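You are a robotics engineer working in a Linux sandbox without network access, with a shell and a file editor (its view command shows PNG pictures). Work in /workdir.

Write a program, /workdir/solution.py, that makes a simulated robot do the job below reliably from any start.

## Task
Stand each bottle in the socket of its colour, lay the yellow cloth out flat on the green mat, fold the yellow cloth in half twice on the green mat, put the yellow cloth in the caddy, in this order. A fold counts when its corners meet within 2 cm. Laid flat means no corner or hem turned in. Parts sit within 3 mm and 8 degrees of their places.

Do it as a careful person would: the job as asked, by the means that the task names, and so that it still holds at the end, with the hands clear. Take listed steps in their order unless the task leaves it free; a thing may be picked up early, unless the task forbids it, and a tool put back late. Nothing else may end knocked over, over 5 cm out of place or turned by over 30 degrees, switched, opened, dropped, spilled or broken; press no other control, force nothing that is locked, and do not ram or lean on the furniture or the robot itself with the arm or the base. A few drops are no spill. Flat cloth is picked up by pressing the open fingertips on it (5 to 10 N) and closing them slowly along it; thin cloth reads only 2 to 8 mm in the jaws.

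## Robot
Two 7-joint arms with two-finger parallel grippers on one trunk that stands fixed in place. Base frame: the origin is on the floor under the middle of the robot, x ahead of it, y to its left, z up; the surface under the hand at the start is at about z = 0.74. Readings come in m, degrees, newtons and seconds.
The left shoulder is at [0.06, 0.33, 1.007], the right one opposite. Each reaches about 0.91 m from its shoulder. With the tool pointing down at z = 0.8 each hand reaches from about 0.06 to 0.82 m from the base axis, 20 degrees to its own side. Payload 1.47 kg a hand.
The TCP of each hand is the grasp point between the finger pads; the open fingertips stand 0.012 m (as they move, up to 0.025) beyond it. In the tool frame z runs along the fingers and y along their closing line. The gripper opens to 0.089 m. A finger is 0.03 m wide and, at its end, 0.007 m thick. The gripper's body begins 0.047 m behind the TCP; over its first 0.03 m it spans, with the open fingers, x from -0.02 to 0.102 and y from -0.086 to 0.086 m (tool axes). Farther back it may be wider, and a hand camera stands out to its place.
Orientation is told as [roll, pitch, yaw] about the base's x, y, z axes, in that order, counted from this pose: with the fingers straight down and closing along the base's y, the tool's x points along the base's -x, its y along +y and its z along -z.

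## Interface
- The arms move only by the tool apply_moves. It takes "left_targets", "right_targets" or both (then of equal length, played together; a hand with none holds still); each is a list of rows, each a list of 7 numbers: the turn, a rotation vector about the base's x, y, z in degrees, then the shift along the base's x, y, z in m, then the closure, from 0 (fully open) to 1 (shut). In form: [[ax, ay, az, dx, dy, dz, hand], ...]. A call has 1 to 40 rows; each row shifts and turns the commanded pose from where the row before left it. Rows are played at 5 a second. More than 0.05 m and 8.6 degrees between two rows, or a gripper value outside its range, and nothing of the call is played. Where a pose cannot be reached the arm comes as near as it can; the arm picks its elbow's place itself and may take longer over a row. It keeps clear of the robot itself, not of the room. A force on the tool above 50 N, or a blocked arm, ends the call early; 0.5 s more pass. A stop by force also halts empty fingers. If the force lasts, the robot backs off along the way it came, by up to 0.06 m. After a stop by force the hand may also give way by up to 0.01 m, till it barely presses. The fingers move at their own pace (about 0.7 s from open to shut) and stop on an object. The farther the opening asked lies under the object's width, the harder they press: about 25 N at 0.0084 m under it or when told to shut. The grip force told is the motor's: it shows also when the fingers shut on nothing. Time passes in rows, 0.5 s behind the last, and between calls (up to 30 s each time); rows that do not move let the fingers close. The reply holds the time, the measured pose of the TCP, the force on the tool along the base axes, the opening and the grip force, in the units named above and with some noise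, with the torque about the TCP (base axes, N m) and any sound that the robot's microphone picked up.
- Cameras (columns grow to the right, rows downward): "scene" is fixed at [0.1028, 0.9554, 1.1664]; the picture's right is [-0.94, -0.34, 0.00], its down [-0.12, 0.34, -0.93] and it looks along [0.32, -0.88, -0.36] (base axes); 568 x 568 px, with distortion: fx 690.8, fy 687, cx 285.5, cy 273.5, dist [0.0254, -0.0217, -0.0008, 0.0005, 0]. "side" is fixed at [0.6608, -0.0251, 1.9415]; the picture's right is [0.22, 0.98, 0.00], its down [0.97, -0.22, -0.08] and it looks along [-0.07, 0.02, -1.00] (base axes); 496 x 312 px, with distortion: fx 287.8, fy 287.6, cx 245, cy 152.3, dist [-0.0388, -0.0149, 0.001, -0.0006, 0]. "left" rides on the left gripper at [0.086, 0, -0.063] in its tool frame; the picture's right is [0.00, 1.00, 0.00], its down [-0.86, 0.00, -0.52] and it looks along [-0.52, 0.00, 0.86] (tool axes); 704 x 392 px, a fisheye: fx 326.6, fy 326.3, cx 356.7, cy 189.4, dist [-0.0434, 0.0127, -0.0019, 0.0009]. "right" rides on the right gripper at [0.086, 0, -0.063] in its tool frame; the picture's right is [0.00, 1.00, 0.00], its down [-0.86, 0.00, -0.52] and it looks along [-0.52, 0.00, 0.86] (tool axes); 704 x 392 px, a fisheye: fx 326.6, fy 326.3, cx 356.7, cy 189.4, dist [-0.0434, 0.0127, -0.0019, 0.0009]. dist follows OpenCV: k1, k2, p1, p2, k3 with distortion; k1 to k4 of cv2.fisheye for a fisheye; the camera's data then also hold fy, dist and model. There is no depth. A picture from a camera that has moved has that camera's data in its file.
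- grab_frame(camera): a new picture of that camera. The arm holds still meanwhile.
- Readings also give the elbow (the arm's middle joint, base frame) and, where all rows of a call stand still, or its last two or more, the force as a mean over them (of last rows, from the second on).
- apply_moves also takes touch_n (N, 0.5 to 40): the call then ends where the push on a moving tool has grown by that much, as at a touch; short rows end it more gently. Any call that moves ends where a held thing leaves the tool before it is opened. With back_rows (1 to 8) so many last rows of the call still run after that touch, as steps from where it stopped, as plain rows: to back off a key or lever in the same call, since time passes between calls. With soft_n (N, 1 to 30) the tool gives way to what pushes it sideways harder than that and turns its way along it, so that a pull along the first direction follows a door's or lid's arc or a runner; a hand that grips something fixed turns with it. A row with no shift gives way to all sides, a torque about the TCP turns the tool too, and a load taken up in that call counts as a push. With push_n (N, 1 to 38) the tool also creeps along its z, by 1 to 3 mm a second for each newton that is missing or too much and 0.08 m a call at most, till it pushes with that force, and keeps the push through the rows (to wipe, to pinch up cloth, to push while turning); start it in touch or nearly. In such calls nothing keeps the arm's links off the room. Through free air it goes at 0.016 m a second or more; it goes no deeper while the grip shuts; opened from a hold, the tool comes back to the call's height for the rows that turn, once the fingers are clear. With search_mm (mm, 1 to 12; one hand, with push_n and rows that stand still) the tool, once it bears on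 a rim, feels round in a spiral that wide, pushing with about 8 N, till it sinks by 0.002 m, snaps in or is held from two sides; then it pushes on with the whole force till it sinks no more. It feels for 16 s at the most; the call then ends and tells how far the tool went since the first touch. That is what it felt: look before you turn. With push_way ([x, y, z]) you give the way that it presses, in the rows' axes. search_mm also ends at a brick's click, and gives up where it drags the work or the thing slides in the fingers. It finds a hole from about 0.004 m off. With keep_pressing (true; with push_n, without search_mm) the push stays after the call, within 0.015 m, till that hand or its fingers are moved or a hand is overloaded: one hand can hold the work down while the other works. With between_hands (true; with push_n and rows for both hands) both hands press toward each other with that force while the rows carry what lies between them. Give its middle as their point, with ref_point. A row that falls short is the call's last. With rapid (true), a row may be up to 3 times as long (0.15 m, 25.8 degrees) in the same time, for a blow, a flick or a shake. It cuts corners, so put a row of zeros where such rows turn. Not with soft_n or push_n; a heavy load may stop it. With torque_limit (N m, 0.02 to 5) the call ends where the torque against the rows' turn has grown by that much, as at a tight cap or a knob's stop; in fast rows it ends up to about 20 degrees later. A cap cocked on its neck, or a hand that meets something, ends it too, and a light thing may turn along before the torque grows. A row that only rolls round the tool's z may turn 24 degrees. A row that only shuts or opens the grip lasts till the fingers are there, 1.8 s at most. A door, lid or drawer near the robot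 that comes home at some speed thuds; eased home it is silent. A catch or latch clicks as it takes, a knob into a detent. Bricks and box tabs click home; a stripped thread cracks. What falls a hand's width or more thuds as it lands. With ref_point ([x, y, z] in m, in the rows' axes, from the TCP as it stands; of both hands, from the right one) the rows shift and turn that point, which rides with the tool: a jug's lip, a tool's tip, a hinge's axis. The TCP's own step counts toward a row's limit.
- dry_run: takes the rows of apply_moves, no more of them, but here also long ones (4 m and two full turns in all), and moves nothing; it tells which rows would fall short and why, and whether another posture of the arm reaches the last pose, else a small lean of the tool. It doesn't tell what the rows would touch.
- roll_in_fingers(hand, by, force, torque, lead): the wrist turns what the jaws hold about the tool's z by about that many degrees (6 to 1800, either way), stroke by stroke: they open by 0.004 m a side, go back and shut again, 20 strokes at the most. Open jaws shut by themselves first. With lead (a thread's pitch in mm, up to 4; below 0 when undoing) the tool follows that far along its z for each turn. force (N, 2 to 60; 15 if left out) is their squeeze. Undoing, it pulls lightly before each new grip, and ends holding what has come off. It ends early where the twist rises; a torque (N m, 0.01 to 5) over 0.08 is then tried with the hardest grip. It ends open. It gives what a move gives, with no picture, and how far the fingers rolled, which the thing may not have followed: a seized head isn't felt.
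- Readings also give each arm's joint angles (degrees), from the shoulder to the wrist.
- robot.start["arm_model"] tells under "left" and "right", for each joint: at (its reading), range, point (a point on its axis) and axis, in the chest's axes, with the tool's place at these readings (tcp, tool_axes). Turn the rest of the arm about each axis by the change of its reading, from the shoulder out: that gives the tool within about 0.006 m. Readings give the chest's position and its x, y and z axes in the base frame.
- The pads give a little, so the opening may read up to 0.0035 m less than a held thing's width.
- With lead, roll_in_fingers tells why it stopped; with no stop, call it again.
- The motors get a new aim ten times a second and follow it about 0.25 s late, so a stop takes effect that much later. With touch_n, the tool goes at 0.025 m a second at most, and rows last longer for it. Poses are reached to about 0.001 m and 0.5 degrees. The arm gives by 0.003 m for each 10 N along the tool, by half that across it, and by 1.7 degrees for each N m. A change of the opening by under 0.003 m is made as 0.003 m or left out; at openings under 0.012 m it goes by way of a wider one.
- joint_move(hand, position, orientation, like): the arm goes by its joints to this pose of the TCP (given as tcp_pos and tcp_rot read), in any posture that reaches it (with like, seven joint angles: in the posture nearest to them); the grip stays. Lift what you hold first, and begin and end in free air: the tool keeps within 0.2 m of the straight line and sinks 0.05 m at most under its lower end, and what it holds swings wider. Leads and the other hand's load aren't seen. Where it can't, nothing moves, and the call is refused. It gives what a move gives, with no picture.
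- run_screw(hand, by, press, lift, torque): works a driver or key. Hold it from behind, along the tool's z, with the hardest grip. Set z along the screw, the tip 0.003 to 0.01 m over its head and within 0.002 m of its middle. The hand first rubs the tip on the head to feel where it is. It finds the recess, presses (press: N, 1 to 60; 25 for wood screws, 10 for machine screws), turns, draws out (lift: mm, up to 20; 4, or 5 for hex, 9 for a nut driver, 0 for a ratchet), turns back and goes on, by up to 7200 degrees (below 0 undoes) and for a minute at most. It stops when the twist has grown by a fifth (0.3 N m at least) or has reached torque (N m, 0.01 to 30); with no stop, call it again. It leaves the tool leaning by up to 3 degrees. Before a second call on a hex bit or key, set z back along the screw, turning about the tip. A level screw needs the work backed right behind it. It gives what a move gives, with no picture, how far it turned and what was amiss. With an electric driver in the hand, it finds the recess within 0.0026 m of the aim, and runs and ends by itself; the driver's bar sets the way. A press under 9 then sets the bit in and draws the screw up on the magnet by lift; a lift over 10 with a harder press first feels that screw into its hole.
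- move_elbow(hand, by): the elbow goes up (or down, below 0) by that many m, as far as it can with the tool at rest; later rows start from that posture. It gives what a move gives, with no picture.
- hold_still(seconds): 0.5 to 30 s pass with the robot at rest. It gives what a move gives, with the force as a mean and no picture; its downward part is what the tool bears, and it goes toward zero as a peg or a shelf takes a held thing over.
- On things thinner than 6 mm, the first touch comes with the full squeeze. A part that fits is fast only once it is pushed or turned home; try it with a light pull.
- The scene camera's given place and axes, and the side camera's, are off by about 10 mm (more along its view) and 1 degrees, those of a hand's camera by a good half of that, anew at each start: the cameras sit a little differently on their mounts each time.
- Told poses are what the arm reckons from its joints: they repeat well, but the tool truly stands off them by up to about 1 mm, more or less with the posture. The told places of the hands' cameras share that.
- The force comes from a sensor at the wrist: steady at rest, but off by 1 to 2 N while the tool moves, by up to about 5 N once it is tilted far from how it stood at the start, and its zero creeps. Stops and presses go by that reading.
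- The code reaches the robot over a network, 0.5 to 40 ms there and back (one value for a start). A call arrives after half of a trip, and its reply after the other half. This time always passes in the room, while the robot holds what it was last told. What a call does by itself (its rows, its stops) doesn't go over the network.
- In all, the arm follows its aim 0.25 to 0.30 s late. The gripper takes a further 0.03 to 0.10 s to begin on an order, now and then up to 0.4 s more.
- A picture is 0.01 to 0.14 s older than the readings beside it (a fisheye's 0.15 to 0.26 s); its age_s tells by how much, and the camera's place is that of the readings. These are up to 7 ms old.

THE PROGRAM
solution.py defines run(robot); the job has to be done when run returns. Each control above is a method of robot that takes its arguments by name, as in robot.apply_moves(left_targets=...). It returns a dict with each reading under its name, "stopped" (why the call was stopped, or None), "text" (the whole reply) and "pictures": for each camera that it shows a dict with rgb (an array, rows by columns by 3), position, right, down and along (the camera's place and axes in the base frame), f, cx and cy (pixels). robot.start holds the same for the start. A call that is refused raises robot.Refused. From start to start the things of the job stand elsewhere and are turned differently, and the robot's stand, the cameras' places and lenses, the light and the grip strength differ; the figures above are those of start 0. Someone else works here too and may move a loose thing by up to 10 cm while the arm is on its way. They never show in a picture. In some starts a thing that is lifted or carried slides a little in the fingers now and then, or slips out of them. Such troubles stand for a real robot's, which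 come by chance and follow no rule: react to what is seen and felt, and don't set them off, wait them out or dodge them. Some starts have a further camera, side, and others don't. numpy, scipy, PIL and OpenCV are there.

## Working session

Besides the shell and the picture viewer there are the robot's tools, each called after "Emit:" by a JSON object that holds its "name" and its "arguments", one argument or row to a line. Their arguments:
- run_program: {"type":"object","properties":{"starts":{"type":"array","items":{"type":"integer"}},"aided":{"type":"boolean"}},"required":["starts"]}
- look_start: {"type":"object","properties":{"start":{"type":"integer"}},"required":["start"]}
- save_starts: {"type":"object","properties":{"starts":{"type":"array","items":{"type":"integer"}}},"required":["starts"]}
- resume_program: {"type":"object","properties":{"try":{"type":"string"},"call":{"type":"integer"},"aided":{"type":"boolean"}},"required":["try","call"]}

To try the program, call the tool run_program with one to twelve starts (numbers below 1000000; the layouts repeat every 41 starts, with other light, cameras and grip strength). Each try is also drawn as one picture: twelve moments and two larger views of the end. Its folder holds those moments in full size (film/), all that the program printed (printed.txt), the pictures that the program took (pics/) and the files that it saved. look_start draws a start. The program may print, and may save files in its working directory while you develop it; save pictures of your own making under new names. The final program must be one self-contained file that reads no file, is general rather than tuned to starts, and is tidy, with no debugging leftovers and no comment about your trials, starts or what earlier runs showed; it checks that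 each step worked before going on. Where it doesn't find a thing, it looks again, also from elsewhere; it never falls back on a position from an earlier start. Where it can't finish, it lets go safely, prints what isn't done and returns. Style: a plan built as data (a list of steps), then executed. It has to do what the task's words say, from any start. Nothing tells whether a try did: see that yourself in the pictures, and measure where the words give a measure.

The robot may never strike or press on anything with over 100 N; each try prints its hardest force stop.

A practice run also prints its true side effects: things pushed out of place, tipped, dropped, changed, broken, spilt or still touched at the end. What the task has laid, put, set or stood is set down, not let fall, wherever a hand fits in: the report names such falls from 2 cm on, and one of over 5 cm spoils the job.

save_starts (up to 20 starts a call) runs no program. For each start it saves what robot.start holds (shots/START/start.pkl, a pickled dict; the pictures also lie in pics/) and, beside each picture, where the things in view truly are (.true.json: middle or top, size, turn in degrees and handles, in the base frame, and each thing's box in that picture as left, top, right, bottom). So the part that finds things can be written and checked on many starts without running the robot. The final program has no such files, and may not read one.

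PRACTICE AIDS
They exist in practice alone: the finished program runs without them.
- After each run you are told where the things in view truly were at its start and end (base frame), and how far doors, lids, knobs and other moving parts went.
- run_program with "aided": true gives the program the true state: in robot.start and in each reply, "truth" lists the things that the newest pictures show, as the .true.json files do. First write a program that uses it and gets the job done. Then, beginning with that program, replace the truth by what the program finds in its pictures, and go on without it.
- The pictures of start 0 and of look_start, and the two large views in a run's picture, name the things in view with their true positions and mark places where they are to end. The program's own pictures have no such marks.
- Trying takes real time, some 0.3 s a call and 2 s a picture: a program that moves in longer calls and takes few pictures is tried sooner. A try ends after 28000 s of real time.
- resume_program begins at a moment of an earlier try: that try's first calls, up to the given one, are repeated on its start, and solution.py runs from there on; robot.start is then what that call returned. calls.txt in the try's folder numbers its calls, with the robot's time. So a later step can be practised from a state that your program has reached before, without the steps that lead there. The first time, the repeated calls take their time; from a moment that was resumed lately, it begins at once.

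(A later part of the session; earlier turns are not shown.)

```bash
cd /workdir/dev; cat src/25_cloth.py src/30_job.py src/45_room.py src/65_stow.py src/70_plan.py
```

```text
# ---------------------------------------------------------------- seeing the mat and the cloth

CLOTH = 0.31                                # the length of the cloth's hems
MAT = vec(0.54, 0.75)


def largest(mask):
    labels, count = ndimage.label(mask)
    return labels == 1 + np.argmax(np.bincount(labels.ravel(), minlength=2)[1:]) if count else mask


def find_mat(views):
    """The mat's near right and far left corners, by its near and left edges, or None."""
    grid = Grid((0.1, -0.5), (1.0, 0.7), 0.003)
    seen = np.zeros(grid.shape, bool)
    for view in views:
        red, yellow = view.tones()
        pixels = view.project(at(grid.xy))
        seen |= (sample(np.hypot(red, yellow) < 0.09, pixels) > 0.5) & view.inside(pixels)
    xy = grid.xy[largest(ndimage.binary_opening(seen, iterations=3))]
    if len(xy) * grid.cell ** 2 < 0.08:
        return None
    near_right = vec(np.percentile(xy[:, 0], 0.5) - 0.0045, np.percentile(xy[:, 1], 99.5) + 0.002 - MAT[1])
    return near_right, near_right + MAT


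def fit_line(points):
    """A point on the best line through these points, its direction from first to last, and the largest miss."""
    middle = points.mean(axis=0)
    way = np.linalg.svd(points - middle, full_matrices=False)[2][0]
    way = way * np.sign(way @ (points[-1] - points[0]) or 1)
    return middle, way, float(abs((points - middle) @ across(way)).max())


def crossing(first, second):
    (a, u, _), (b, v, _) = first, second
    return a + u * ((b - a) @ across(v)) / (u @ across(v) or 1e-9)


@dataclass
class Corner:
    """A point of the cloth's outline that may be one of its own corners."""
    place: np.ndarray
    inward: np.ndarray
    angle: float
    index: int                              # along the outline
    promise: float


class Cloth:
    """The cloth's footprint: the spots that the nearest view shows yellow, where the others roughly agree.
    jersey holds spots of the red one that lies on the mat too."""
    STEP = 0.002

    def __init__(self, views, mat, height=0.002):
        self.views = views
        self.grid = grid = Grid((0.1, -0.35), (0.95, 0.8), 0.0015)
        on_mat = ((grid.xy > mat[0] + 0.008) & (grid.xy < mat[1] - 0.008)).all(axis=-1)
        nearest, mask, agreed = np.full(grid.shape, 9.0), np.zeros(grid.shape, bool), np.ones(grid.shape, bool)
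        jersey = np.zeros(grid.shape, bool)
        for view in views:
            pixels = view.project(at(grid.xy, height))
            red, yellow, light = (sample(image, pixels) for image in (*view.tones(), view.val))
            own = (yellow > 0.40) | ndimage.binary_erosion(on_mat & (red > 0.18) & (yellow > 0.08))
            own &= (red > 0.02) & (red < 0.34 + 0.17 * yellow) & (light > 0.1)
            distance = np.where(view.clear(pixels), norm(grid.xy - view.place[:2]), 9.0)
            mask = np.where(distance < nearest, own, mask)
            jersey = np.where(distance < nearest, on_mat & (red > 0.75) & (yellow < 0.5), jersey)
            agreed &= ndimage.binary_dilation(own | (distance > 0.5), iterations=4)
            nearest = np.minimum(nearest, distance)
        unseen = nearest > 1
        self.jersey = grid.xy[::5, ::5][largest(ndimage.binary_opening(jersey, iterations=2))[::5, ::5]]
        self.mask = ndimage.binary_fill_holes(largest(ndimage.binary_opening(mask & agreed)))
        self.area = self.mask.sum() * grid.cell ** 2
        self.found = self.area > 0.06 * CLOTH ** 2
        if self.found:
            self.whole = not (ndimage.binary_dilation(self.mask, iterations=2) & unseen).any()
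            self.middle = grid.xy[self.mask].mean(axis=0)
            self.outline = self.trace()
            back, ahead = (unit(np.roll(self.outline, k, axis=0) - self.outline) for k in (10, -10))
            self.angles = np.degrees(np.arctan2((across(ahead) * back).sum(axis=1), (ahead * back).sum(axis=1))) % 360

    def trace(self):
        """The outline in even steps, counterclockwise."""
        contour = max(cv2.findContours(np.uint8(self.mask), cv2.RETR_EXTERNAL, cv2.CHAIN_APPROX_NONE)[0], key=len)
        points = self.grid.low + self.grid.cell * contour[:, 0, ::-1]
        points = points if cv2.contourArea(np.float32(points), True) > 0 else points[::-1]
        points = ndimage.gaussian_filter1d(points, 0.8, axis=0, mode="wrap")
        points = np.vstack([points, points[:1]])
        run = np.append(0, np.cumsum(norm(np.diff(points, axis=0))))
        steps = np.arange(0, run[-1] - self.STEP / 2, self.STEP)
        return np.column_stack([np.interp(steps, run, points[:, k]) for k in (0, 1)])

    def stretch(self, index, start, end):
        """The outline between two distances from one of its points."""
        count = round(abs(end - start) / self.STEP) + 1
        return self.outline[(index + np.round(np.linspace(start, end, count) / self.STEP).astype(int)) % len(self.outline)]

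    def covers(self, xy):
        return self.grid.read(self.mask, xy) > 0.5

    def corners(self):
        """The outline's sharp, outward turns, counterclockwise."""
        angle, found = self.angles, []
        for index in np.flatnonzero((angle == ndimage.minimum_filter1d(angle, 21, mode="wrap")) & (angle < 140)):
            sides = [fit_line(self.stretch(index, 0.006 * sign, 0.04 * sign)) for sign in (1, -1)]
            opening = (bearing(sides[1][1]) - bearing(sides[0][1])) % 360
            blunt = norm(crossing(*sides) - self.outline[index]) * np.sin(np.radians(min(opening, 90) / 2))
            doubt = (max(opening - 95, 0) / 20 + max(80 - opening, 0) / 60 + min(blunt / 0.004, 2)
                     + min(max(side[2] for side in sides) / 0.004, 1))
            found.append(Corner(self.outline[index], heading(bearing(sides[0][1]) + opening / 2), opening, index, 3 - doubt))
        return found

    def hem_promise(self, first, second):
        """How much the outline from one corner on to another looks like one hem."""
        angles = np.roll(self.angles, -first.index)[:(second.index - first.index) % len(self.angles)]
        length, span = len(angles) * self.STEP, norm(second.place - first.place)
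        kinks = (abs(angles[10:-10] - 175) - 15).clip(0).sum() / 10
        return 8 * min(span, CLOTH) - 30 * max(span - CLOTH - 0.015, 0) - 15 * max(length - CLOTH - 0.02, 0) - kinks / 30

    def box(self):
        """The corners, counterclockwise, of the four straight sides that fit the outline."""
        corners = cv2.boxPoints(cv2.minAreaRect(np.float32(self.outline * 1000))).astype(float) / 1000
        corners = corners if cv2.contourArea(np.float32(corners), True) > 0 else corners[::-1]
        for reach in (0.03, 0.012):
            lines = []
            for a, b in zip(corners, np.roll(corners, -1, axis=0)):
                along, aside = (self.outline - a) @ unit(b - a), (self.outline - a) @ across(unit(b - a))
                near = np.flatnonzero((abs(along / norm(b - a) - 0.5) < 0.38) & (abs(aside) < reach))
                lines.append(fit_line(self.outline[near[np.argsort(along[near])]] if len(near) > 15 else np.array([a, b])))
            corners = np.array([crossing(lines[k - 1], lines[k]) for k in range(4)])
        return corners

    def length_way(self):
        box = self.box()
        return unit(max(box - np.roll(box, 1, axis=0), key=norm))

    def flaw(self):
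        """How far the outline is off its box at the worst."""
        box = self.box()
        rim = np.vstack([np.linspace(a, b, 100, endpoint=False) for a, b in zip(box, np.roll(box, -1, axis=0))])
        apart = norm(rim[:, None] - self.outline)
        return max(apart.min(axis=0).max(), apart.min(axis=1).max())

    def corner_flaws(self):
        """The corners of its box, each with how far the cloth stays off it."""
        return [(corner, norm(self.outline - corner).min()) for corner in self.box()]

    def creases(self):
        """The area of the narrow shadows well inside the folded cloth, which pleats and stray edges cast."""
        grid = Grid(self.middle - 0.125, self.middle + 0.125, 0.001)
        depth, shade = ndimage.distance_transform_edt(self.covers(grid.xy)), 0
        for view in self.views:
            light = np.log(sample(view.rgb[..., 0], view.project(at(grid.xy, 0.006))) + 4)
            wide, fine = (ndimage.gaussian_filter(light * (depth > 3), blur)
                          / ndimage.gaussian_filter(1e-6 + (depth > 3), blur) for blur in (5, 1.3))
            shade = shade + (wide - fine) / len(self.views)
        return ((shade > 0.03) & (depth > 13)).sum() * grid.cell ** 2

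    def sides(self):
        """The lengths of its box's sides, the shortest first."""
        box = self.box()
        return np.sort(norm(box - np.roll(box, 1, axis=0)))

    def fits(self, width, length, under, over, flaw):
        """Whether it is a rectangle of that size, within these bounds."""
        beyond = self.sides() - (width, width, length, length)
        return self.whole and ((-under < beyond) & (beyond < over)).all() and self.flaw() < flaw


# ---------------------------------------------------------------- the job

OWN_SIDE = {"left": (0.0, 0.6), "right": (-0.3, 0.15)}     # the y's at which a hand clears the resting one
OUTLOOKS = ((0.0, 0.0), (-0.06, -0.06), (0.05, 0.05))       # where to look from next, when a look has not done


def above(hand, pose, height=HOVER):
    return reachable(hand, replace(pose, tip=at(pose.tip, height)))


class Job:
    """What is known of the table, and the hands that work on it."""

    def __init__(self, robot):
        self.arms = Arms(robot)
        self.mat = None
        self.caddy = None
        self.home = None                    # where the caddy stood before it was slid aside
        self.bottles = {}
        self.cloth = None
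        self.jersey = np.zeros((0, 2))      # spots of the red jersey that lies on the mat too
        self.aim = None                     # where the cloth is to be looked for
        self.surveys = 0
        self.spreads = []                   # the cloth's area before each spreading
        self.laid_by = []                   # where the hands let go of it after the last one
        self.touch_ups = 0                  # how often it has been smoothed since
        self.pulls = 0                      # how often it has been pulled square since
        self.folded = False                 # whether it has been laid down folded
        self.fresh_starts = 0               # how often it has been unfolded again
        self.strip_length = None            # of the once folded cloth, from when it is slid to the table's edge
        self.loose = 0.0                    # the bearing of the twice folded cloth's loose corners from its middle
        self.evened = False                 # whether they have been evened out
        self.slid = False                   # whether they have been slid to the table's edge

    def rest_pose(self, hand):
        tip = vec(0.36, 0.46, 0.98) if hand == "left" else vec(0.27, -0.32, 1.0)
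        return Pose(tip, 180.0 * SIDE[hand], vec(0, 0), OPEN)

    def rise(self, *hands, height=0.2):
        poses = {h: self.arms.pose(h) for h in hands}
        low = {h: above(h, p, height) for h, p in poses.items() if p.tip[2] < TABLE + height - 0.005}
        if low:
            self.arms.travel(low)
        for hand in hands:
            if self.arms.angles(hand)[5] < 0 and not self.arms.holds(hand):
                self.arms.unwind(hand, above(hand, self.rest_pose(hand), 0.28))

    def rest(self, hand):
        if norm(self.arms.pose(hand).tip - self.rest_pose(hand).tip) > 0.02:
            self.rise(hand)
            self.arms.travel({hand: self.rest_pose(hand)})

    def look_from(self, hand, xy, height=0.2, yaw=180.0):
        self.rest(OTHER[hand])
        self.rise(hand)
        pose = self.arms.viewpoint(hand, xy, height, yaw * SIDE[hand])
        pose.tip[1] = np.clip(pose.tip[1], *OWN_SIDE[hand])
        self.arms.travel({hand: reachable(hand, pose)}, rest=2)
        return self.arms.look(hand)

    def look_with_both(self, xy, apart, gap):
        self.rise(*HANDS)
        self.arms.travel({h: self.arms.viewpoint(h, xy + vec(0, SIDE[h] * apart / 2), 0.32, 180.0 * SIDE[h], gap=gap)
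                          for h in HANDS}, rest=2)
        return [self.arms.look(h) for h in HANDS]

    def look_at_caddy(self, hand):
        """Looks where the caddy is by now and which bottles stand in their sockets."""
        self.bottles = {}
        views = [self.look_from(hand, in_caddy(self.caddy, (0.04, -0.04)), yaw=yaw) for yaw in (150, 220)]
        caddy, edges = fit_caddy(views, self.caddy)
        if edges < 120:
            raise Trouble("the caddy is not where it was")
        places = {bottle: fit_bottle(views, bottle, in_caddy(caddy, bottle.socket)) for bottle in BOTTLES}
        self.caddy, self.bottles = caddy, {bottle: xy for bottle, (xy, share) in places.items() if share > 0.35}

    def look_at_cloth(self):
        """Looks at the cloth from both hands, again and from elsewhere until all of it shows."""
        xy, self.cloth = self.mat[0] + (0.2, MAT[1] - 0.2) if self.aim is None else self.aim, None
        for aside in (*OUTLOOKS, (0.0, -0.25), (0.0, 0.0)):
            cloth = Cloth(self.look_with_both(np.clip(xy + aside, (0.34, -0.05), (0.6, 0.4)), 0.34, 0.014), self.mat)
            if len(cloth.jersey) > max(40, 0.7 * len(self.jersey)):
                self.jersey = cloth.jersey
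            if cloth.found:
                self.cloth = cloth
                self.aim = xy = cloth.middle
                if cloth.whole:
                    break
        if not self.cloth:
            raise Trouble("the cloth is not to be seen")


def survey(job):
    """Finds the mat, the caddy and the bottles, and sets the hands' cameras right by the caddy's rings."""
    aside = vec(*OUTLOOKS[job.surveys % len(OUTLOOKS)])
    job.surveys += 1
    job.bottles, job.arms.gains = {}, {}
    views = job.look_with_both(vec(0.52, 0.05) + aside, 0.4, OPEN)
    guesses = [caddy for caddy in (job.caddy, spot_caddy(views)) if caddy is not None]
    job.caddy = None
    if not guesses:
        raise Trouble("the caddy is not to be seen")
    caddy, _ = max((fit_caddy(views, guess) for guess in guesses), key=lambda fit: fit[1])
    middle = in_caddy(caddy, (0.04, -0.04)) + aside / 2
    for hand in HANDS[::-1]:
        for yaw, outward in ((250, 0.06), (165, 0.0), (85, 0.0)):
            views.append(job.look_from(hand, middle + vec(0, outward * SIDE[hand]), yaw=yaw))
    caddy, edges = fit_caddy(views, caddy, list(job.arms.mount.values()))
    job.mat = find_mat(views[:2])
    if edges < 600 or job.mat is None:
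        job.arms.mount = {hand: np.zeros(6) for hand in HANDS}
        raise Trouble("the caddy or the mat is not to be seen")
    job.caddy = caddy
    job.bottles = find_bottles(views[2:], caddy[:2], 0.3)
    if len(job.bottles) < len(BOTTLES):
        raise Trouble("a bottle is not to be seen")


# ---------------------------------------------------------------- making room

FREE_WALLS = (vec(-0.107, 0.0), vec(0.0, 0.118))        # the middles of the tray's walls that no socket stands at
CADDY_WEIGHT = vec(0.06, -0.05)                         # its centre of mass with the bottles in their sockets
LANE_WIDTH = CLOTH + 0.10


def wall_grips(job, way):
    """Hands and poses astride a wall of the tray, in line with the caddy's weight, the best first."""
    local = turned(way, -job.caddy[2])
    wall = max(FREE_WALLS, key=lambda w: abs(unit(w) @ local))
    normal = unit(wall)
    in_line = CADDY_WEIGHT + local * ((wall - CADDY_WEIGHT) @ normal) / (local @ normal)
    bottles, options = bottle_points(job.bottles), []
    for along in np.linspace(-0.07, 0.07, 15):
        spot = wall + along * across(normal)
        tip = at(in_caddy(job.caddy, spot), RIM - 0.012)
        near_cloth = job.cloth.covers(tip[:2] + 0.025 * heading(np.arange(0, 360, 30))).any()
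        for hand in HANDS:
            for yaw in bearing(across(normal)) + job.caddy[2] + np.arange(-720, 720, 180):
                pose = Pose(tip, yaw, gap=0.02)
                ends = (pose, pose.shifted(np.append(way, 0)))
                if yaw_fits(hand, pose, 40) and all(slack(hand, p) > 0 for p in ends) and clearance(pose, bottles) > 0.006:
                    astray = max(abs(p.tip[1] - np.clip(p.tip[1], *OWN_SIDE[hand])) for p in ends)
                    cost = norm(spot - in_line) + astray + 0.1 * near_cloth + 1e-4 * abs(yaw - easy_yaw(hand, tip))
                    options.append((cost, hand, pose))
    return [option[1:] for option in sorted(options, key=lambda o: o[0])]


def slide_caddy(job, way):
    """Takes the caddy by its wall, slides it that far and looks where it has come to."""
    arms, grips_found = job.arms, wall_grips(job, way)
    if not grips_found:
        raise Trouble("the hands can't get at the caddy's wall")
    hand, pose = grips_found[0]
    job.rest(OTHER[hand])
    job.rise(hand, height=HOVER)
    end = pose.shifted(np.append(way, 0))
    arms.tuck(hand, [above(hand, pose), pose, end])
    arms.go({hand: [above(hand, pose), pose.shifted(0.03 * UP)]})
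    if arms.meets(hand, pose, 4):
        raise Trouble("the hand met something at the caddy's wall")
    arms.set_gap([hand], 0.0)
    job.bottles = {}
    arms.go({hand: replace(end, gap=0.0)}, step=0.006, rest=1)
    arms.set_gap([hand], pose.gap)
    arms.go({hand: [end.shifted(0.04 * UP), above(hand, end)]})
    job.caddy = job.caddy + np.append(way, 0)
    job.look_at_caddy(hand)


def room_wanted(job):
    """How far to the right the caddy has to go to leave the cloth a lane."""
    ys = caddy_corners(job.caddy)[:, 1]
    return min(ys.max() - (job.mat[1][1] - LANE_WIDTH), ys.min() - job.mat[0][1] + 0.003)


def make_room(job):
    job.home = job.caddy if job.home is None else job.home
    slide_caddy(job, vec(0, -room_wanted(job)))


def has_room(job):
    return room_wanted(job) < 0.012


def put_caddy_back(job):
    slide_caddy(job, (job.home - job.caddy)[:2])


def caddy_is_back(job):
    return stowed(job) and (job.home is None or norm((job.home - job.caddy)[:2]) < 0.015)


# ---------------------------------------------------------------- into the caddy

DIAGONAL = 0.224                            # of the folded cloth
JUT_Y = 0.53                                # where its loose corner is to stand out over the table's edge
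FOUR_LAYERS = 0.0035                        # the least that the jaws read on them
# The fingertips' way that lifts it: from that corner, height, lean.
LIFT = ((0.045, 0.05, 40), (0.1, 0.125, 20), (0.17, 0.2, 0), (0.2, 0.36, 0))
# Their way that lays the hanging cloth down along the tray's diagonal: from its middle, height, share of the lean.
TRAY_LAY = ((0.104, 0.34, 0.0), (0.104, 0.202, 0.0), (0.068, 0.17, 0.2), (0.01, 0.115, 0.5), (-0.045, 0.06, 0.8), (-0.083, 0.012, 1.0))


def loose_corner(job):
    """Where the folded cloth's four corners would lie if they did not droop, and the way from there to its middle."""
    box = job.cloth.box()
    k = np.argmin(box @ heading(job.loose))
    outward = unit(unit(box[k - 1] - box[k]) + unit(box[k - 3] - box[k]))
    return box[k] + DIAGONAL * outward, -outward


def slide_to_edge(job):
    """Slides the folded cloth until its loose corner juts over the table's edge."""
    corner, way = loose_corner(job)
    swing, goal = wrap(-45 - bearing(way)), vec(table_edge(job) - JUT, JUT_Y) + DIAGONAL / 2 * heading(-45)
    slide(job, corner + DIAGONAL / 2 * way, [vec(job.mat[0][0] + 0.12, lane(job)), goal] if abs(swing) > 45 else [goal], swing, 3)
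    job.loose, job.slid = 135.0, True


def juts_out(job):
    corner, way = loose_corner(job)
    miss = abs(corner - (table_edge(job) - JUT, JUT_Y))
    return (miss < (0.006, 0.03)).all() and abs(bearing(way) + 45) < 8 and folded_twice(job)


def tray_way(job):
    """The left hand's poses that lay the cloth along the tray's diagonal, ending as leaning as there is room for."""
    points, options = obstacles(job), []
    for diagonal in job.caddy[2] + np.arange(45, 360, 90):
        way, yaw = heading(diagonal), (diagonal + 90 - 80) % 180 + 80
        for lean in (32, 24, 16, 8, 0):
            poses = [Pose(at(job.caddy[:2] + along * way, FLOOR + height), yaw, share * lean * way, 0.02) for along, height, share in TRAY_LAY]
            room = min(slack("left", poses[-1]), *(clearance(reachable("left", pose), points) for pose in poses[-2:]))
            options.append((min(room, 0.003) + 1e-5 * lean, poses))
    return max(options, key=lambda option: option[0])[1]


def stow(job):
    """Lifts the cloth by its four corners, so that they stay together, and lays it in the tray."""
    arms, way = job.arms, heading(-35)
    job.look_at_caddy("left")
    laying, (corner, inward) = tray_way(job), loose_corner(job)
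    lifting = [Pose(at(corner + ahead * inward, height), bearing(way) + 270, lean * inward) for ahead, height, lean in LIFT]
    scoop(job, corner + 0.03 * way - 0.004 * across(way), way, FOUR_LAYERS, lifting)
    job.aim = job.caddy[:2]
    arms.travel({"left": reachable("left", replace(laying[0], gap=0.0))})
    arms.tuck("left", [reachable("left", pose) for pose in laying], stray=0.03)
    carry(job, [{"left": laying[0]}], rest=3)
    carry(job, [{"left": pose} for pose in laying[1:]], step=0.015)
    pose = arms.pose("left")
    ahead = pose.axes[:, 1] * np.sign(pose.axes[:2, 1] @ (job.caddy[:2] - pose.tip[:2]))
    arms.play({"left": [[0, 0, 0, *(0.005 * ahead), 0.02]] * 2})
    pose = arms.pose("left")
    arms.go({"left": [pose.shifted(-0.04 * pose.axes[:, 2]), above("left", pose.shifted(-0.04 * pose.axes[:, 2]))]}, step=0.012)


def stowed(job):
    inside = abs(turned(job.cloth.outline - job.caddy[:2], -job.caddy[2])) < TRAY + 0.008
    return inside.all() and job.cloth.fits(CLOTH / 2, CLOTH / 2, 0.018, 0.022, 0.02)


# ---------------------------------------------------------------- the plan

@dataclass(frozen=True)
class Step:
    name: str
    do: Callable                            # one try at it
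    done: Callable                          # whether it has worked, by what was last seen
    tries: int


PLAN = (
    Step("stand each bottle in its socket", stand_bottle, bottles_stand, 24),
    Step("make room for the cloth", make_room, has_room, 5),
    Step("lay the cloth out flat", flatten, lies_flat, 45),
    Step("pull the cloth square", pull_square, lies_square, 20),
    Step("fold the cloth in half", fold_first, folded_once, 6),
    Step("slide the strip's end over the table's edge", present_strip, strip_juts_out, 20),
    Step("fold the cloth in half again", fold_second, quartered, 8),
    Step("have the folded cloth on the mat", slide_onto_mat, quartered_on_mat, 8),
    Step("even out its corners", even_out, folded_twice, 5),
    Step("slide its corners over the table's edge", slide_to_edge, juts_out, 15),
    Step("put the cloth in the caddy", stow, stowed, 8),
    Step("put the caddy back in its place", put_caddy_back, caddy_is_back, 5),
)


def let_go_safely(job, failures):
    """Sets down what the hands hold and takes them up."""
    arms = job.arms
    last = next((h for h in HANDS if arms.holds(h)), "left")
    for hand in (OTHER[last], last):
        pose = arms.pose(hand)
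        with suppress(*failures):
            if hand == last and arms.holds(hand):
                if arms.gap(hand) > 0.018:
                    arms.go({hand: replace(pose, tip=at(pose.tip, RIM))}, step=0.005, touch_n=4)
                elif pose.tip[2] > TABLE + 0.04:
                    job.rest(OTHER[hand])
                    drape(job, hand)
        with suppress(*failures):
            if arms.asked_gap[hand] == 0:
                arms.set_gap([hand], min(arms.gap(hand) + 0.02, OPEN), rest=1)
            job.rise(hand)


def look_over(job, failures):
    """Looks for what is not known, and at the cloth once the bottles stand. Tells whether all was found."""
    for _ in range(4):
        try:
            if len(job.bottles) < len(BOTTLES):
                survey(job)
            if bottles_stand(job):
                job.look_at_cloth()
            return True
        except failures as trouble:
            print(f"Looking again: {trouble}")
            let_go_safely(job, failures)
    return False


def next_step(job, index):
    """Goes on past the steps that have worked, or back to one whose result is gone."""
    if not bottles_stand(job):
        return 0
    while index < len(PLAN) and PLAN[index].done(job):
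        index += 1
    while 0 < index < len(PLAN) and not PLAN[index - 1].done(job):
        index -= 1
    return index


def run(robot):
    job, failures = Job(robot), (Trouble, robot.Refused)
    index, tries = 0, Counter()
    while look_over(job, failures):
        index = next_step(job, index)
        if index == len(PLAN) or tries[index] == PLAN[index].tries:
            break
        tries[index] += 1
        try:
            PLAN[index].do(job)
        except failures as trouble:
            print(f"Trouble at '{PLAN[index].name}': {trouble}")
            let_go_safely(job, failures)
    for step in PLAN[index:]:
        print(f"Not done: {step.name}")
```

```bash
cd /workdir/dev; cat src/50_spread.py; cat cu.py; cat rep.py lim.py dbg.py
```

```text
# ---------------------------------------------------------------- handling the cloth

CORNER_GAP, CORNER_DEPTH = 0.045, 0.016
HANG = 0.35                                 # fingertips that high hold a hem with the cloth clear of the table


def obstacles(job):
    """Points on the bottles, along the caddy's rim and on the jersey."""
    corners = caddy_corners(job.caddy)
    rim = np.vstack([np.linspace(a, b, 25) for a, b in zip(corners, np.roll(corners, -1, axis=0))])
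    return np.vstack([bottle_points(job.bottles), at(rim, RIM), at(rim, RIM / 2), at(job.jersey, 0.008)])


def lane(job):
    """The y of the middle of the strip of the mat that the cloth is worked on."""
    left, right = job.mat[1][1], caddy_corners(job.caddy)[:, 1].max()
    return max(left - 0.03 - CLOTH / 2, right + 0.06 + CLOTH / 2)


def pinch_pose(hand, xy, yaw, gap, points):
    """The pose of the open fingertips on the table round xy that leans least, or None."""
    for lean in sorted(range(-36, 37, 4), key=abs):
        pose = Pose(at(xy + heading(yaw) * np.clip(lean / 15, -1, 1) * 0.008, 0.015 * abs(np.sin(np.radians(lean)))),
                    yaw, lean * heading(yaw), gap)
        if slack(hand, pose) > 0.002 and yaw_fits(hand, pose) and clearance(pose, points) > 0.004:
            return pose
    return None


def touch_down(job, poses, force):
    job.arms.go({h: p.shifted(0.003 * UP) for h, p in poses.items()}, step=0.004, touch_n=3)
    job.arms.play({h: [[0] * 6 + [p.gap]] * 3 for h, p in poses.items()}, push_n=force, push_way=[0, 0, -1])


def press(job, poses, force, onward=()):
    """Sets the fingertips on the cloth with that force, the elbows placed for the stations that follow."""
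    arms = job.arms
    if None in poses.values():
        raise Trouble("the hands can't get at the cloth")
    arms.travel({h: above(h, p) for h, p in poses.items()})
    for hand, pose in poses.items():
        arms.tuck(hand, [pose, *(station[hand] for station in onward)])
    arms.go({h: [p.shifted(0.05 * UP), p.shifted(0.014 * UP)] for h, p in poses.items()})
    touch_down(job, poses, force)


def pinch(job, poses, onward=(), toward=np.zeros(2)):
    """Presses the open fingertips on the cloth and closes them slowly along it; the one toward that way stays put."""
    press(job, poses, 7.5, onward)
    gaps = (*np.arange(max(p.gap for p in poses.values()) - 0.004, 0.011, -0.004), 0.0)
    rows = [[0, 0, 0, *(toward * (0.002 if gap else 0.004)), 0, gap] for gap in gaps]
    job.arms.play({h: rows for h in poses}, push_n=7.5, push_way=[0, 0, -1])
    if not all(job.arms.holds(h) for h in poses):
        raise Trouble("the fingers missed the cloth")


def carry(job, stations, **options):
    """Takes the hands that hold the cloth through these stations."""
    hands = list(stations[0])
    job.arms.go({h: [reachable(h, replace(s[h], gap=0.0)) for s in stations] for h in hands}, **options)
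    if job.arms.lost or not all(job.arms.holds(h) for h in hands):
        raise Trouble("the cloth slipped from the fingers")


def drape(job, hand):
    """Lifts the cloth clear with one hand and lays it down lengthwise in the lane."""
    pose, near, y = job.arms.pose(hand), job.mat[0][0], lane(job) - 0.08 * (hand == "right")
    tips = (at(pose.tip, max(pose.tip[2] - TABLE, 0.3)), at((near + 0.06, y), 0.47), at((near + 0.09, y), 0.34),
            at((near + 0.3, y + 0.02), 0.025))
    job.aim, job.laid_by = vec(near + 0.17, y), []
    carry(job, [{hand: Pose(tip, pose.yaw)} for tip in tips], step=0.03)
    job.arms.set_gap([hand], 0.03, rest=1)


# ---------------------------------------------------------------- spreading the cloth

@dataclass
class Grasp:
    """Both hands' poses at two corners of the cloth, and their yaws once it hangs between them."""
    poses: dict
    yaws: dict
    corners: tuple
    worth: float


def corner_poses(hand, corner, turn, points):
    """Ways to pinch a corner that is then to be turned by about so much: (cost, pose, yaw at the end)."""
    for end in (90.0 * SIDE[hand], 270.0 * SIDE[hand]):
        for skew in (0, -15, 15, -30, 30):
            centre = corner.place + CORNER_DEPTH * corner.inward
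            pose = pinch_pose(hand, centre, end - turn + skew, CORNER_GAP, points)
            if pose:
                yield abs(skew) / 60 + (norm(pose.lean) / 36) ** 2 + 0.3 * (abs(end) > 180), pose, end


def plan_grasp(job, cloth):
    """The most promising two corners that the hands can pinch, or None. A hem that is turned in stays so unless a long side is taken."""
    points, corners = obstacles(job), [c for c in cloth.corners() if c.promise > -1]
    turned_in = cloth.area > 0.72 * CLOTH ** 2 and cloth.sides() @ (-1, -1, 1, 1) > 0.036
    shunned, options = across(cloth.length_way()) * turned_in, []
    for first, second in permutations(corners, 2):
        held = [any(norm(corner.place - xy) < 0.07 for xy in job.laid_by) for corner in (first, second)]
        worth = first.promise + second.promise + cloth.hem_promise(first, second) - 4 * all(held)
        worth -= 4 * abs(unit(second.place - first.place) @ shunned)
        options += [(worth, first, second, 1), (worth - 1.0, second, first, -1)]
    best = None
    for worth, right, left, face in sorted(options, key=lambda o: -o[0]):
        swing = wrap(90 - bearing(left.place - right.place))
        if abs(swing) > 115 or (best and worth < best.worth):
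            continue
        ways = []
        for hand, corner in zip(HANDS, (left, right)):
            turn = swing + wrap(90 + 90 * face - bearing(corner.inward) - swing, -45 * face * SIDE[hand])
            ways.append(list(corner_poses(hand, corner, turn, points)))
        for (a, p, p_end), (b, q, q_end) in sorted(((x, y) for x in ways[0] for y in ways[1]), key=lambda w: w[0][0] + w[1][0]):
            if min(clearance(p, gripper_points(q)), clearance(q, gripper_points(p))) > 0.02:
                value = worth - a - b - (swing / 115) ** 2
                if not best or value > best.worth:
                    best = Grasp({"left": p, "right": q}, {"left": p_end, "right": q_end}, (left, right), value)
                break
    return best


def between_hands(yaws, x, y, span, height, turn=0, roll=0, lean=0):
    """Poses for the hands that hold a hem across the table: turned outward, leaning inward and back."""
    return {h: reachable(h, Pose(at((x, y + SIDE[h] * span / 2), height), yaws[h] + SIDE[h] * turn,
                                 vec(-lean, -SIDE[h] * roll), 0.0)) for h in HANDS}


def spread(job, grasp):
    """Lifts the cloth by two corners, draws it taut, and pulls it onto the table over the front edge."""
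    arms, near, y = job.arms, job.mat[0][0], lane(job)
    pinch(job, grasp.poses, [between_hands(grasp.yaws, 0.40, y, span, HANG, roll=28) for span in (0.2, 0.38)])
    hem = grasp.poses["left"].tip - grasp.poses["right"].tip
    eased = {h: arms.pose(h).shifted(-0.015 * SIDE[h] * unit(hem)) for h in HANDS}
    carry(job, [{h: p.shifted(lift * UP) for h, p in eased.items()} for lift in (0.02, 0.08)], step=0.03)
    span = np.clip(norm(hem) - 0.04, 0.19, 0.3)
    carry(job, [between_hands(grasp.yaws, 0.40, y, span, HANG, roll=28)])
    carry(job, [between_hands(grasp.yaws, 0.40, y, 0.44, HANG, roll=28)], step=0.003, touch_n=2)
    span = norm(arms.pose("left").tip - arms.pose("right").tip) - 0.008
    y += max(span - CLOTH, 0) / 3
    depth = CLOTH + 0.042 if span < CLOTH + 0.02 else 0.8 * CLOTH
    job.aim = vec(near + depth - CLOTH / 2, y)
    stations = [(-0.05, HANG - 0.03, 0, 28, 0), (-0.05, min(depth, CLOTH) - 0.10, 0, 28, 0), (0.07, 0.11, 20, 20, 5),
                (depth - 0.10, 0.06, 40, 10, -5), (depth - 0.02, 0.03, 45, 0, -25), (depth - 0.03, 0.014, 45, 0, -30)]
    carry(job, [between_hands(grasp.yaws, near + x, y, span, *rest) for x, *rest in stations], step=0.03)
    job.laid_by = [arms.pose(h).tip[:2] for h in HANDS]
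    arms.set_gap(HANDS, 0.04, rest=1)
    arms.go({h: reachable(h, arms.pose(h).shifted(0.06 * UP)) for h in HANDS}, step=0.02)


def shake_out(job, corners, depth, gap):
    """Lifts the cloth by the first of these corners that a hand gets at, else by its middle, and lays it down anew."""
    points = obstacles(job)
    spots = [(c.place + depth * c.inward, bearing(c.inward)) for c in corners]
    spots += [(job.cloth.middle, way) for way in (0, 45, 90, 135)]
    poses = ((hand, pinch_pose(hand, xy, wrap(way + 90 + flip, 180 * SIDE[hand]), gap, points))
             for xy, way in spots for hand in HANDS for flip in (0, 180))
    hand, pose = next(((h, p) for h, p in poses if p), ("left", None))
    job.rest(OTHER[hand])
    pinch(job, {hand: pose})
    drape(job, hand)


def unfold(job):
    """Takes the top layer alone, by a narrow pinch at the loose corner, so that the folds fall open."""
    job.folded, job.spreads, job.fresh_starts = False, [], job.fresh_starts + 1
    shake_out(job, sorted(job.cloth.corners(), key=lambda c: c.place[0]), 0.028, 0.03)


def draw(job, shift):
    """Presses on the two leading corners and draws the cloth that far, so that the others trail out flat."""
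    cloth, box, points = job.cloth, job.cloth.box(), obstacles(job)
    spots = [corner + 0.035 * unit(cloth.middle - corner) for corner in box[np.argsort(-box @ shift)[:2]]]
    spots.sort(key=lambda spot: -spot @ (0.5, 1))
    poses = {}
    for hand, xy in zip(HANDS, spots):
        options = (pinch_pose(hand, xy, (90 + turn) * SIDE[hand], 0.0, points) for turn in (0, 30, -30, 60, 90))
        poses[hand] = next(filter(None, options), None)
    press(job, poses, 3)
    job.aim = cloth.middle + shift
    job.arms.play({h: [[0, 0, 0, *(shift / 8), 0, 0]] * 8 for h in HANDS}, push_n=3, push_way=[0, 0, -1])


def iron(job, corner, flaw):
    """Holds the cloth down with one fingertip while the other one, as the hand opens, strokes a corner out."""
    arms, inward, points = job.arms, unit(job.cloth.middle - corner), obstacles(job)
    stroke = min(2 * flaw + 0.028, 0.072)
    holding, yaws = corner + (stroke + 0.014) * inward, bearing(inward) + np.arange(-630, 631, 180)
    ends = ((hand, pinch_pose(hand, holding - (0.012 + stroke) / 2 * inward, yaw, 0.012 + stroke, points))
            for hand in HANDS for yaw in sorted(yaws, key=lambda y: abs(y - arms.pose(hand).yaw)))
    hand, end = next(((h, p) for h, p in ends if p), ("left", None))
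    job.rest(OTHER[hand])
    job.rise(hand, height=HOVER)
    press(job, {hand: end and end.shifted(np.append(stroke / 2 * inward, 0), gap=0.012)}, 6)
    rows = [[0, 0, 0, *(-0.002 * inward), 0, gap] for gap in np.arange(0.016, end.gap + 0.001, 0.004)]
    arms.play({hand: rows}, push_n=6, push_way=[0, 0, -1])


def flatten(job):
    """Does what brings the cloth nearer to lying flat."""
    cloth = job.cloth
    if job.folded and cloth.area < 0.7 * CLOTH ** 2:
        return unfold(job)
    nearly_flat = cloth.fits(CLOTH, CLOTH, 0.025, 0.02, 0.045)
    if nearly_flat and not on_mat(job) and job.touch_ups < 5:
        job.touch_ups += 1
        return draw(job, onto_mat(job))
    if nearly_flat and job.touch_ups < 3:
        job.touch_ups += 1
        flawed = [(corner, flaw) for corner, flaw in cloth.corner_flaws() if flaw > 0.007]
        room = min(cloth.box()[:, 0].min() - job.mat[0][0] - 0.015, 0.045)
        if room > 0.012 and job.touch_ups == 1:
            draw(job, vec(-room, 0))
        else:
            for corner, flaw in flawed:
                iron(job, corner, flaw)
        return
    if cloth.area > 0.93 * CLOTH ** 2:
        job.laid_by = []
    job.touch_ups = job.pulls = 0
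    job.spreads.append(cloth.area)
    stuck = len(job.spreads) > 3 and max(job.spreads[-3:]) < min(job.spreads[-4] + 0.03 * CLOTH ** 2, 0.93 * CLOTH ** 2)
    grasp = None if stuck else plan_grasp(job, cloth)
    if grasp:
        spread(job, grasp)
    else:
        corners = sorted(cloth.corners(), key=lambda c: -c.promise)
        job.spreads += [0.0] * 3
        shake_out(job, corners[len(job.spreads) % max(len(corners), 1):], CORNER_DEPTH, CORNER_GAP)


def onto_mat(job):
    """The shift that brings all of the cloth onto the mat."""
    box = job.cloth.box()
    return (job.mat[0] + 0.012 - box.min(axis=0)).clip(0) - (box.max(axis=0) + 0.012 - job.mat[1]).clip(0)


def on_mat(job):
    box = job.cloth.box()
    return ((box > job.mat[0] - 0.008) & (box < job.mat[1] + 0.008)).all()


def lies_flat(job):
    """The more has been tried, the less is asked of the corners' tips."""
    flaw = 0.008 + 0.001 * job.touch_ups + min(0.001 * len(job.spreads), 0.005)
    return on_mat(job) and job.cloth.fits(CLOTH, CLOTH, 0.010, 0.014, flaw)


def skew(cloth):
    """The ends of the shorter diagonal of the cloth's box, the left one first, and by how much it is shorter."""
    box = cloth.box()
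    short, long = sorted((box[[k, k + 2]] for k in (0, 1)), key=lambda ends: norm(ends[0] - ends[1]))
    return short[np.argsort(-short[:, 1])], norm(long[0] - long[1]) - norm(short[0] - short[1])


def pull_square(job):
    """Presses on both ends of the shorter diagonal and draws them apart."""
    (ends, lack), points = skew(job.cloth), obstacles(job)
    way, poses = unit(ends[0] - ends[1]), {}
    for hand, end in zip(HANDS, ends):
        xy = end - 0.05 * SIDE[hand] * way
        options = (pinch_pose(hand, xy, easy_yaw(hand, xy) + turn, 0.0, points) for turn in (0, 30, -30, 60, -60))
        poses[hand] = next(filter(None, options), None)
    job.pulls += 1
    press(job, poses, 4)
    stroke = (0.7 * lack + 0.009) / 2
    job.arms.play({h: [[0, 0, 0, *(SIDE[h] * way * stroke / 6), 0, 0]] * 6 for h in HANDS}, push_n=4, push_way=[0, 0, -1])


def lies_square(job):
    return lies_flat(job) and skew(job.cloth)[1] < 0.005 + 0.002 * job.pulls
import glob,re,pickle,sys,numpy as np
from sol import *
def rise(views,corner,middle):
    grid=Grid(corner-0.05,corner+0.05,0.001); out=unit(corner-middle); tips=[]; ms=[]
    for v in views:
        m=ndimage.binary_opening(sample(v.tones()[1],v.project(at(grid.xy,0.002)))>0.4,iterations=1); ms.append(m)
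    near=norm(grid.xy-corner)<0.04
    x=ms[0]^ms[1]
    thick=ndimage.distance_transform_edt(x)[near].max()
    return (x&near).sum(), (ms[0]&near).sum()-(ms[1]&near).sum(), thick
for r in sorted(glob.glob('/workdir/runs/161_start*')+glob.glob('/workdir/runs/145_start*')+glob.glob('/workdir/runs/16[0]_*')+glob.glob('/workdir/runs/15[78]_*')):
    L=[l for l in open(r+'/log.txt') if l.startswith('# look')]
    for a,b in zip(L,L[1:]+['']):
        kind='flat' if ' fold_first' in b and ' fold_first' not in a and 'A1.' in a else 'stack' if (' fold_second' in a or ' even_out' in a) and 'A0.2' in a else None
        if kind!=sys.argv[1]: continue
        n=int(re.match(r'# look (\d+)',a)[1]); ds=[pickle.load(open(r+'/v%03d.pkl'%k,'rb')) for k in (n-1,n)]
        V=[View(d['picture'],d['mount'],d['gains']) for d in ds]; c=Cloth(V,(vec(0.3,-0.2),vec(0.8,0.4))); box=c.box()
        t=[x for x in ds[0]['truth'] if x['name']=='yellow cloth'][0] if 'truth' in ds[0] else None
        k=np.array(t['own_corners']); o=[]
        if kind=='flat':
            for d in ((1,1),(1,-1),(-1,1),(-1,-1)):
                q=box[np.argmax(box@d)]; i=np.argmin(norm(k[:,:2]-q)); o.append('z%2d x%4d %5d t%.0f'%(1000*(k[i,2]-.74),*rise(V,q,c.middle)))
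        else:
            q=box[np.argmin(norm(box-np.median(k[:,:2],axis=0)))]; o.append('zmax%2d D%3d x%4d %5d t%.0f c%d'%(1000*(k[:,2].max()-.74),1000*norm(k[:,None]-k).max(),*rise(V,q,c.middle),1e6*c.creases()))
        print(r[-12:-9],r[-3:],' | '.join(o),flush=True)
# ---- reports for development
import os as _os
START=int(_os.getcwd().split('start')[-1]); VAR=START//41
NAMES={'blue':'bike wash bottle','green':'wet lube bottle','orange':'chain cleaner bottle','white':'dry lube bottle','purple':'frame polish bottle','red':'tyre sealant bottle'}
_lac=Job.look_at_cloth; LAST=['start']
def _rep(job):
    n0=getattr(job.arms,'count',0)
    _lac(job); c=job.cloth; t=true_thing(job.arms.truth,'yellow cloth')
    o='# look %d%s %s A%.2f'%(job.arms.count,'+'*((job.arms.count-n0)//2-1),LAST[0],c.area/CLOTH**2)
    if c.area>0.9*CLOTH**2 or LAST[0][:4] in('fold','stow','put_','pres','bend','even','slid'): o+=' box %s f%d s%d'%(' '.join('%d'%round(x*1000) for x in c.sides()),round(c.flaw()*1000),round(skew(c)[1]*1000))
    if 0.2<c.area/CLOTH**2<0.36 and LAST[0][:4] in('fold','stow','put_','even'): o+=' c%d'%(1e6*c.creases())
    if LAST[0] in('present_strip','bend_corner'): S=Strip(c.box(),job.strip_length); o+=' ax%d r%d'%(S.axis,1000*(S.end-strip_place(job))[0])
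    if t:
        k=np.array(t['own_corners']); P=[(i,j) for i in range(4) for j in range(i)]
        d=np.sort([norm(k[i]-k[j]) for i,j in P]); e=np.sort([norm((k[i]-k[j])[:2]) for i,j in P]); I=lambda v:' '.join('%d'%round(x*1000) for x in v)
        o+=' |%.2f z %s'%(t['lies_open'],I(k[:,2]-0.74))
        if LAST[0] in('fold_first','present_strip','bend_corner') or (LAST[0]=='fold_second' and c.area>0.45*CLOTH**2): o+=' d %s xy %s'%(I(d[:2]),I(e[:2]))
        elif LAST[0] in('fold_second','stow','put_caddy_back','even_out','slide_to_edge','slide_onto_mat'): o+=' D%s '%I(d[-1:])+' '.join('%d,%d'%tuple(np.round(1000*q)) for q in turned(k[:,:2]-k[:,:2].mean(0),18))
        elif t['lies_open']>0.9: o+=' d %s'%I(d[[0,1,4,5]])
    print(o+' t%d'%job.arms.reply['time_s'])
Job.look_at_cloth=_rep
def _named(f):
    def g(job,*a):
        LAST[0]=f.__name__; print('==',f.__name__,'call?',job.arms.reply['time_s'])
        try: return f(job,*a)
        except Trouble as e: print('# TROUBLE',f.__name__,str(e)[:70],'t%d'%job.arms.reply['time_s']); raise
    g.__name__=f.__name__; return g
_spread=spread
def spread(job,g):
    LAST[0]='spread'; t=true_thing(job.arms.truth,'yellow cloth')
    if t:
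        k=np.array(t['own_corners'])[:,:2]; LAST[0]+='(%s)'%','.join('%d'%np.argmin(norm(k-c.place))+('' if norm(k-c.place).min()<0.012 else '?') for c in g.corners)
    _spread(job,g)
unfold=_named(unfold); draw=_named(draw); iron=_named(iron); shake_out=_named(shake_out)
_survey=survey
def survey(job):
    try: _survey(job)
    except Trouble as e: print('# TROUBLE survey',e,[b.name for b in job.bottles]); raise
_fit_caddy=fit_caddy
def fit_caddy(v,*a):
    r=_fit_caddy(v,*a); print('   caddy',r,len(v)); return r
_follow=Arms.follow
def _fol(self,paths,rest=0,**o):
    _follow(self,paths,rest,**o)
    if 'push_n' in o and all(p[-1].gap==0 for p in paths.values()): print('# pinched',*['%.1f'%(1000*self.gap(h)) for h in paths],'from %.0f'%(1000*[*paths.values()][0][0].gap))
Arms.follow=_fol
def replan(): 
    global PLAN
    PLAN=tuple(replace(s,do=_named(globals()[s.do.__name__]),done=globals()[s.done.__name__]) for s in PLAN)
_run=run
def run(robot):
    replan(); _run(robot); print('# real %.0f'%(_time.time()-_T0))
_lo=look_over
def look_over(job,f): return _lo(job,f) and job.arms.reply['time_s']<LIMIT
LIMIT=800
_sg=Arms.set_gap
def _sgap(self,hands,gap,rest=0):
    _sg(self,hands,gap,rest)
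    if gap==0 and LAST[0]=='stow': print('# shut %.1f'%(1000*self.gap(hands[0])))
Arms.set_gap=_sgap
LIMIT=1000
_Quiet.SHOWN=('# real','Not done: put the caddy')


# ---- development logging (not part of the final program)
import time as _time, pickle as _pickle
_play, _look = Arms.play, Arms.look
_T0 = _time.time()
def _log_play(self, rows, **options):
    t = _time.time(); guess = {}
    for h, r in rows.items():
        q = self.angles(h); tcp, ax = self.chain[h].solve(q)[:2]
        for row in r:
            tcp = tcp + row[3:6]; ax = Rotation.from_rotvec(row[:3], degrees=True).as_matrix() @ ax; q = self.chain[h].track(q, tcp, ax)
        guess[h] = self.chain[h].solve(q)[3][1][1:].round(2)
    try:
        _play(self, rows, **options)
    finally:
        L = self.reply
        x = [l[:220] for l in L['text'].split('\n') if not any(l.startswith(k) for k in ('time_s', 'left_', 'right_', 'chest', 'stops so', 'hardest press', 'left joints allow', 'right joints allow')) and 'as was asked' not in l]
        if VERBOSE or x:
            print('   . n%d t%.1f r%.0f' % (len(next(iter(rows.values()))), L['time_s'], _time.time() - t),
                  *['%s%s y%.0f l%s F%s g%.1f b%s p%s' % (h[0], self.pose(h).tip.round(4).tolist(), self.pose(h).yaw, self.pose(h).lean.round().tolist(), L[h + '_force'], L[h + '_finger_gap'] * 1000, self.chain[h].solve(self.angles(h))[3][1][1:].round(2), guess[h]) for h in rows],
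                  'TOUCH' if self.touched else '', *x)
def _log_look(self, hand):
    r = self.robot.grab_frame(camera=hand)
    self.truth = r.get('truth')
    self.count = getattr(self, 'count', 0) + 1
    if hand not in self.gains: self.gains[hand] = white_balance(r['pictures'][hand]['rgb'])
    v = View(r['pictures'][hand], self.mount[hand], self.gains[hand]); v.truth = self.truth; v.number = self.count
    if SAVE:
        _pickle.dump(dict(picture=r['pictures'][hand], hand=hand, mount=self.mount[hand].copy(), gains=self.gains[hand], truth=self.truth, t=self.reply['time_s'],
                          state={k: x for k, x in self.reply.items() if k not in ('pictures', 'truth')}), open('v%03d.pkl' % self.count, 'wb'))
    return v
_tuck = Arms.tuck
def _log_tuck(self, hand, way, **o):
    q = self.angles(hand); t = _time.time(); t0 = self.reply['time_s']
    n = _tuck(self, hand, way, **o)
    if VERBOSE and self.reply['time_s'] != t0:
        print('   . tuck', hand, q.round().tolist(), self.angles(hand).round().tolist(), self.chain[hand].solve(self.angles(hand))[3].round(2).tolist(), 't%.1f r%.0f' % (self.reply['time_s'], _time.time() - t), self.reply['stopped'] or '')
    return n
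Arms.tuck = _log_tuck
Arms.play, Arms.look = _log_play, _log_look
VERBOSE, SAVE = True, True
def true_thing(truth, name):
    if isinstance(truth, dict): truth = truth.get('things', truth)
    return next((t for t in truth or [] if t['name'] == name), None)
def spy(arms, cam='scene'):
    r = arms.robot.grab_frame(camera=cam)
    c = true_thing(r.get('truth'), 'yellow cloth')
    if c: print('   CLOTH', c['own_corners'], c['lies_open'], c['top_z'])
    return c

import sys as _sys
class _Quiet:
    """sends everything to log.txt; only lines that start with # are printed"""
    def __init__(self): self.f = open('log.txt', 'w'); self.out = _sys.stdout; self.line = ''
    def write(self, s):
        self.f.write(s); self.f.flush(); self.line += s
        while '\n' in self.line:
            l, self.line = self.line.split('\n', 1)
            if l.startswith(self.SHOWN): self.out.write(l + '\n'); self.out.flush()
    SHOWN = ('#', 'Not done')
    def flush(self): pass
_sys.stdout = _Quiet()
np.set_printoptions(suppress=True, precision=4, linewidth=200)
def revive(robot, run):
    """a Job with the mounts and caddy of an earlier run"""
    import glob, re
    job = Job(robot)
    for f in sorted(glob.glob('/workdir/runs/%s/v*.pkl' % run))[8:]:
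        d = _pickle.load(open(f, 'rb')); job.arms.mount[d['hand']][:] = d['mount']; job.arms.gains[d['hand']] = d.get('gains', np.ones(3))
    return job
def which(robot, runs):
    """the earlier run that this resumed one continues"""
    import os
    s = os.getcwd().split('start')[-1]
    return next(r for r in runs if r.endswith('start' + s))
```

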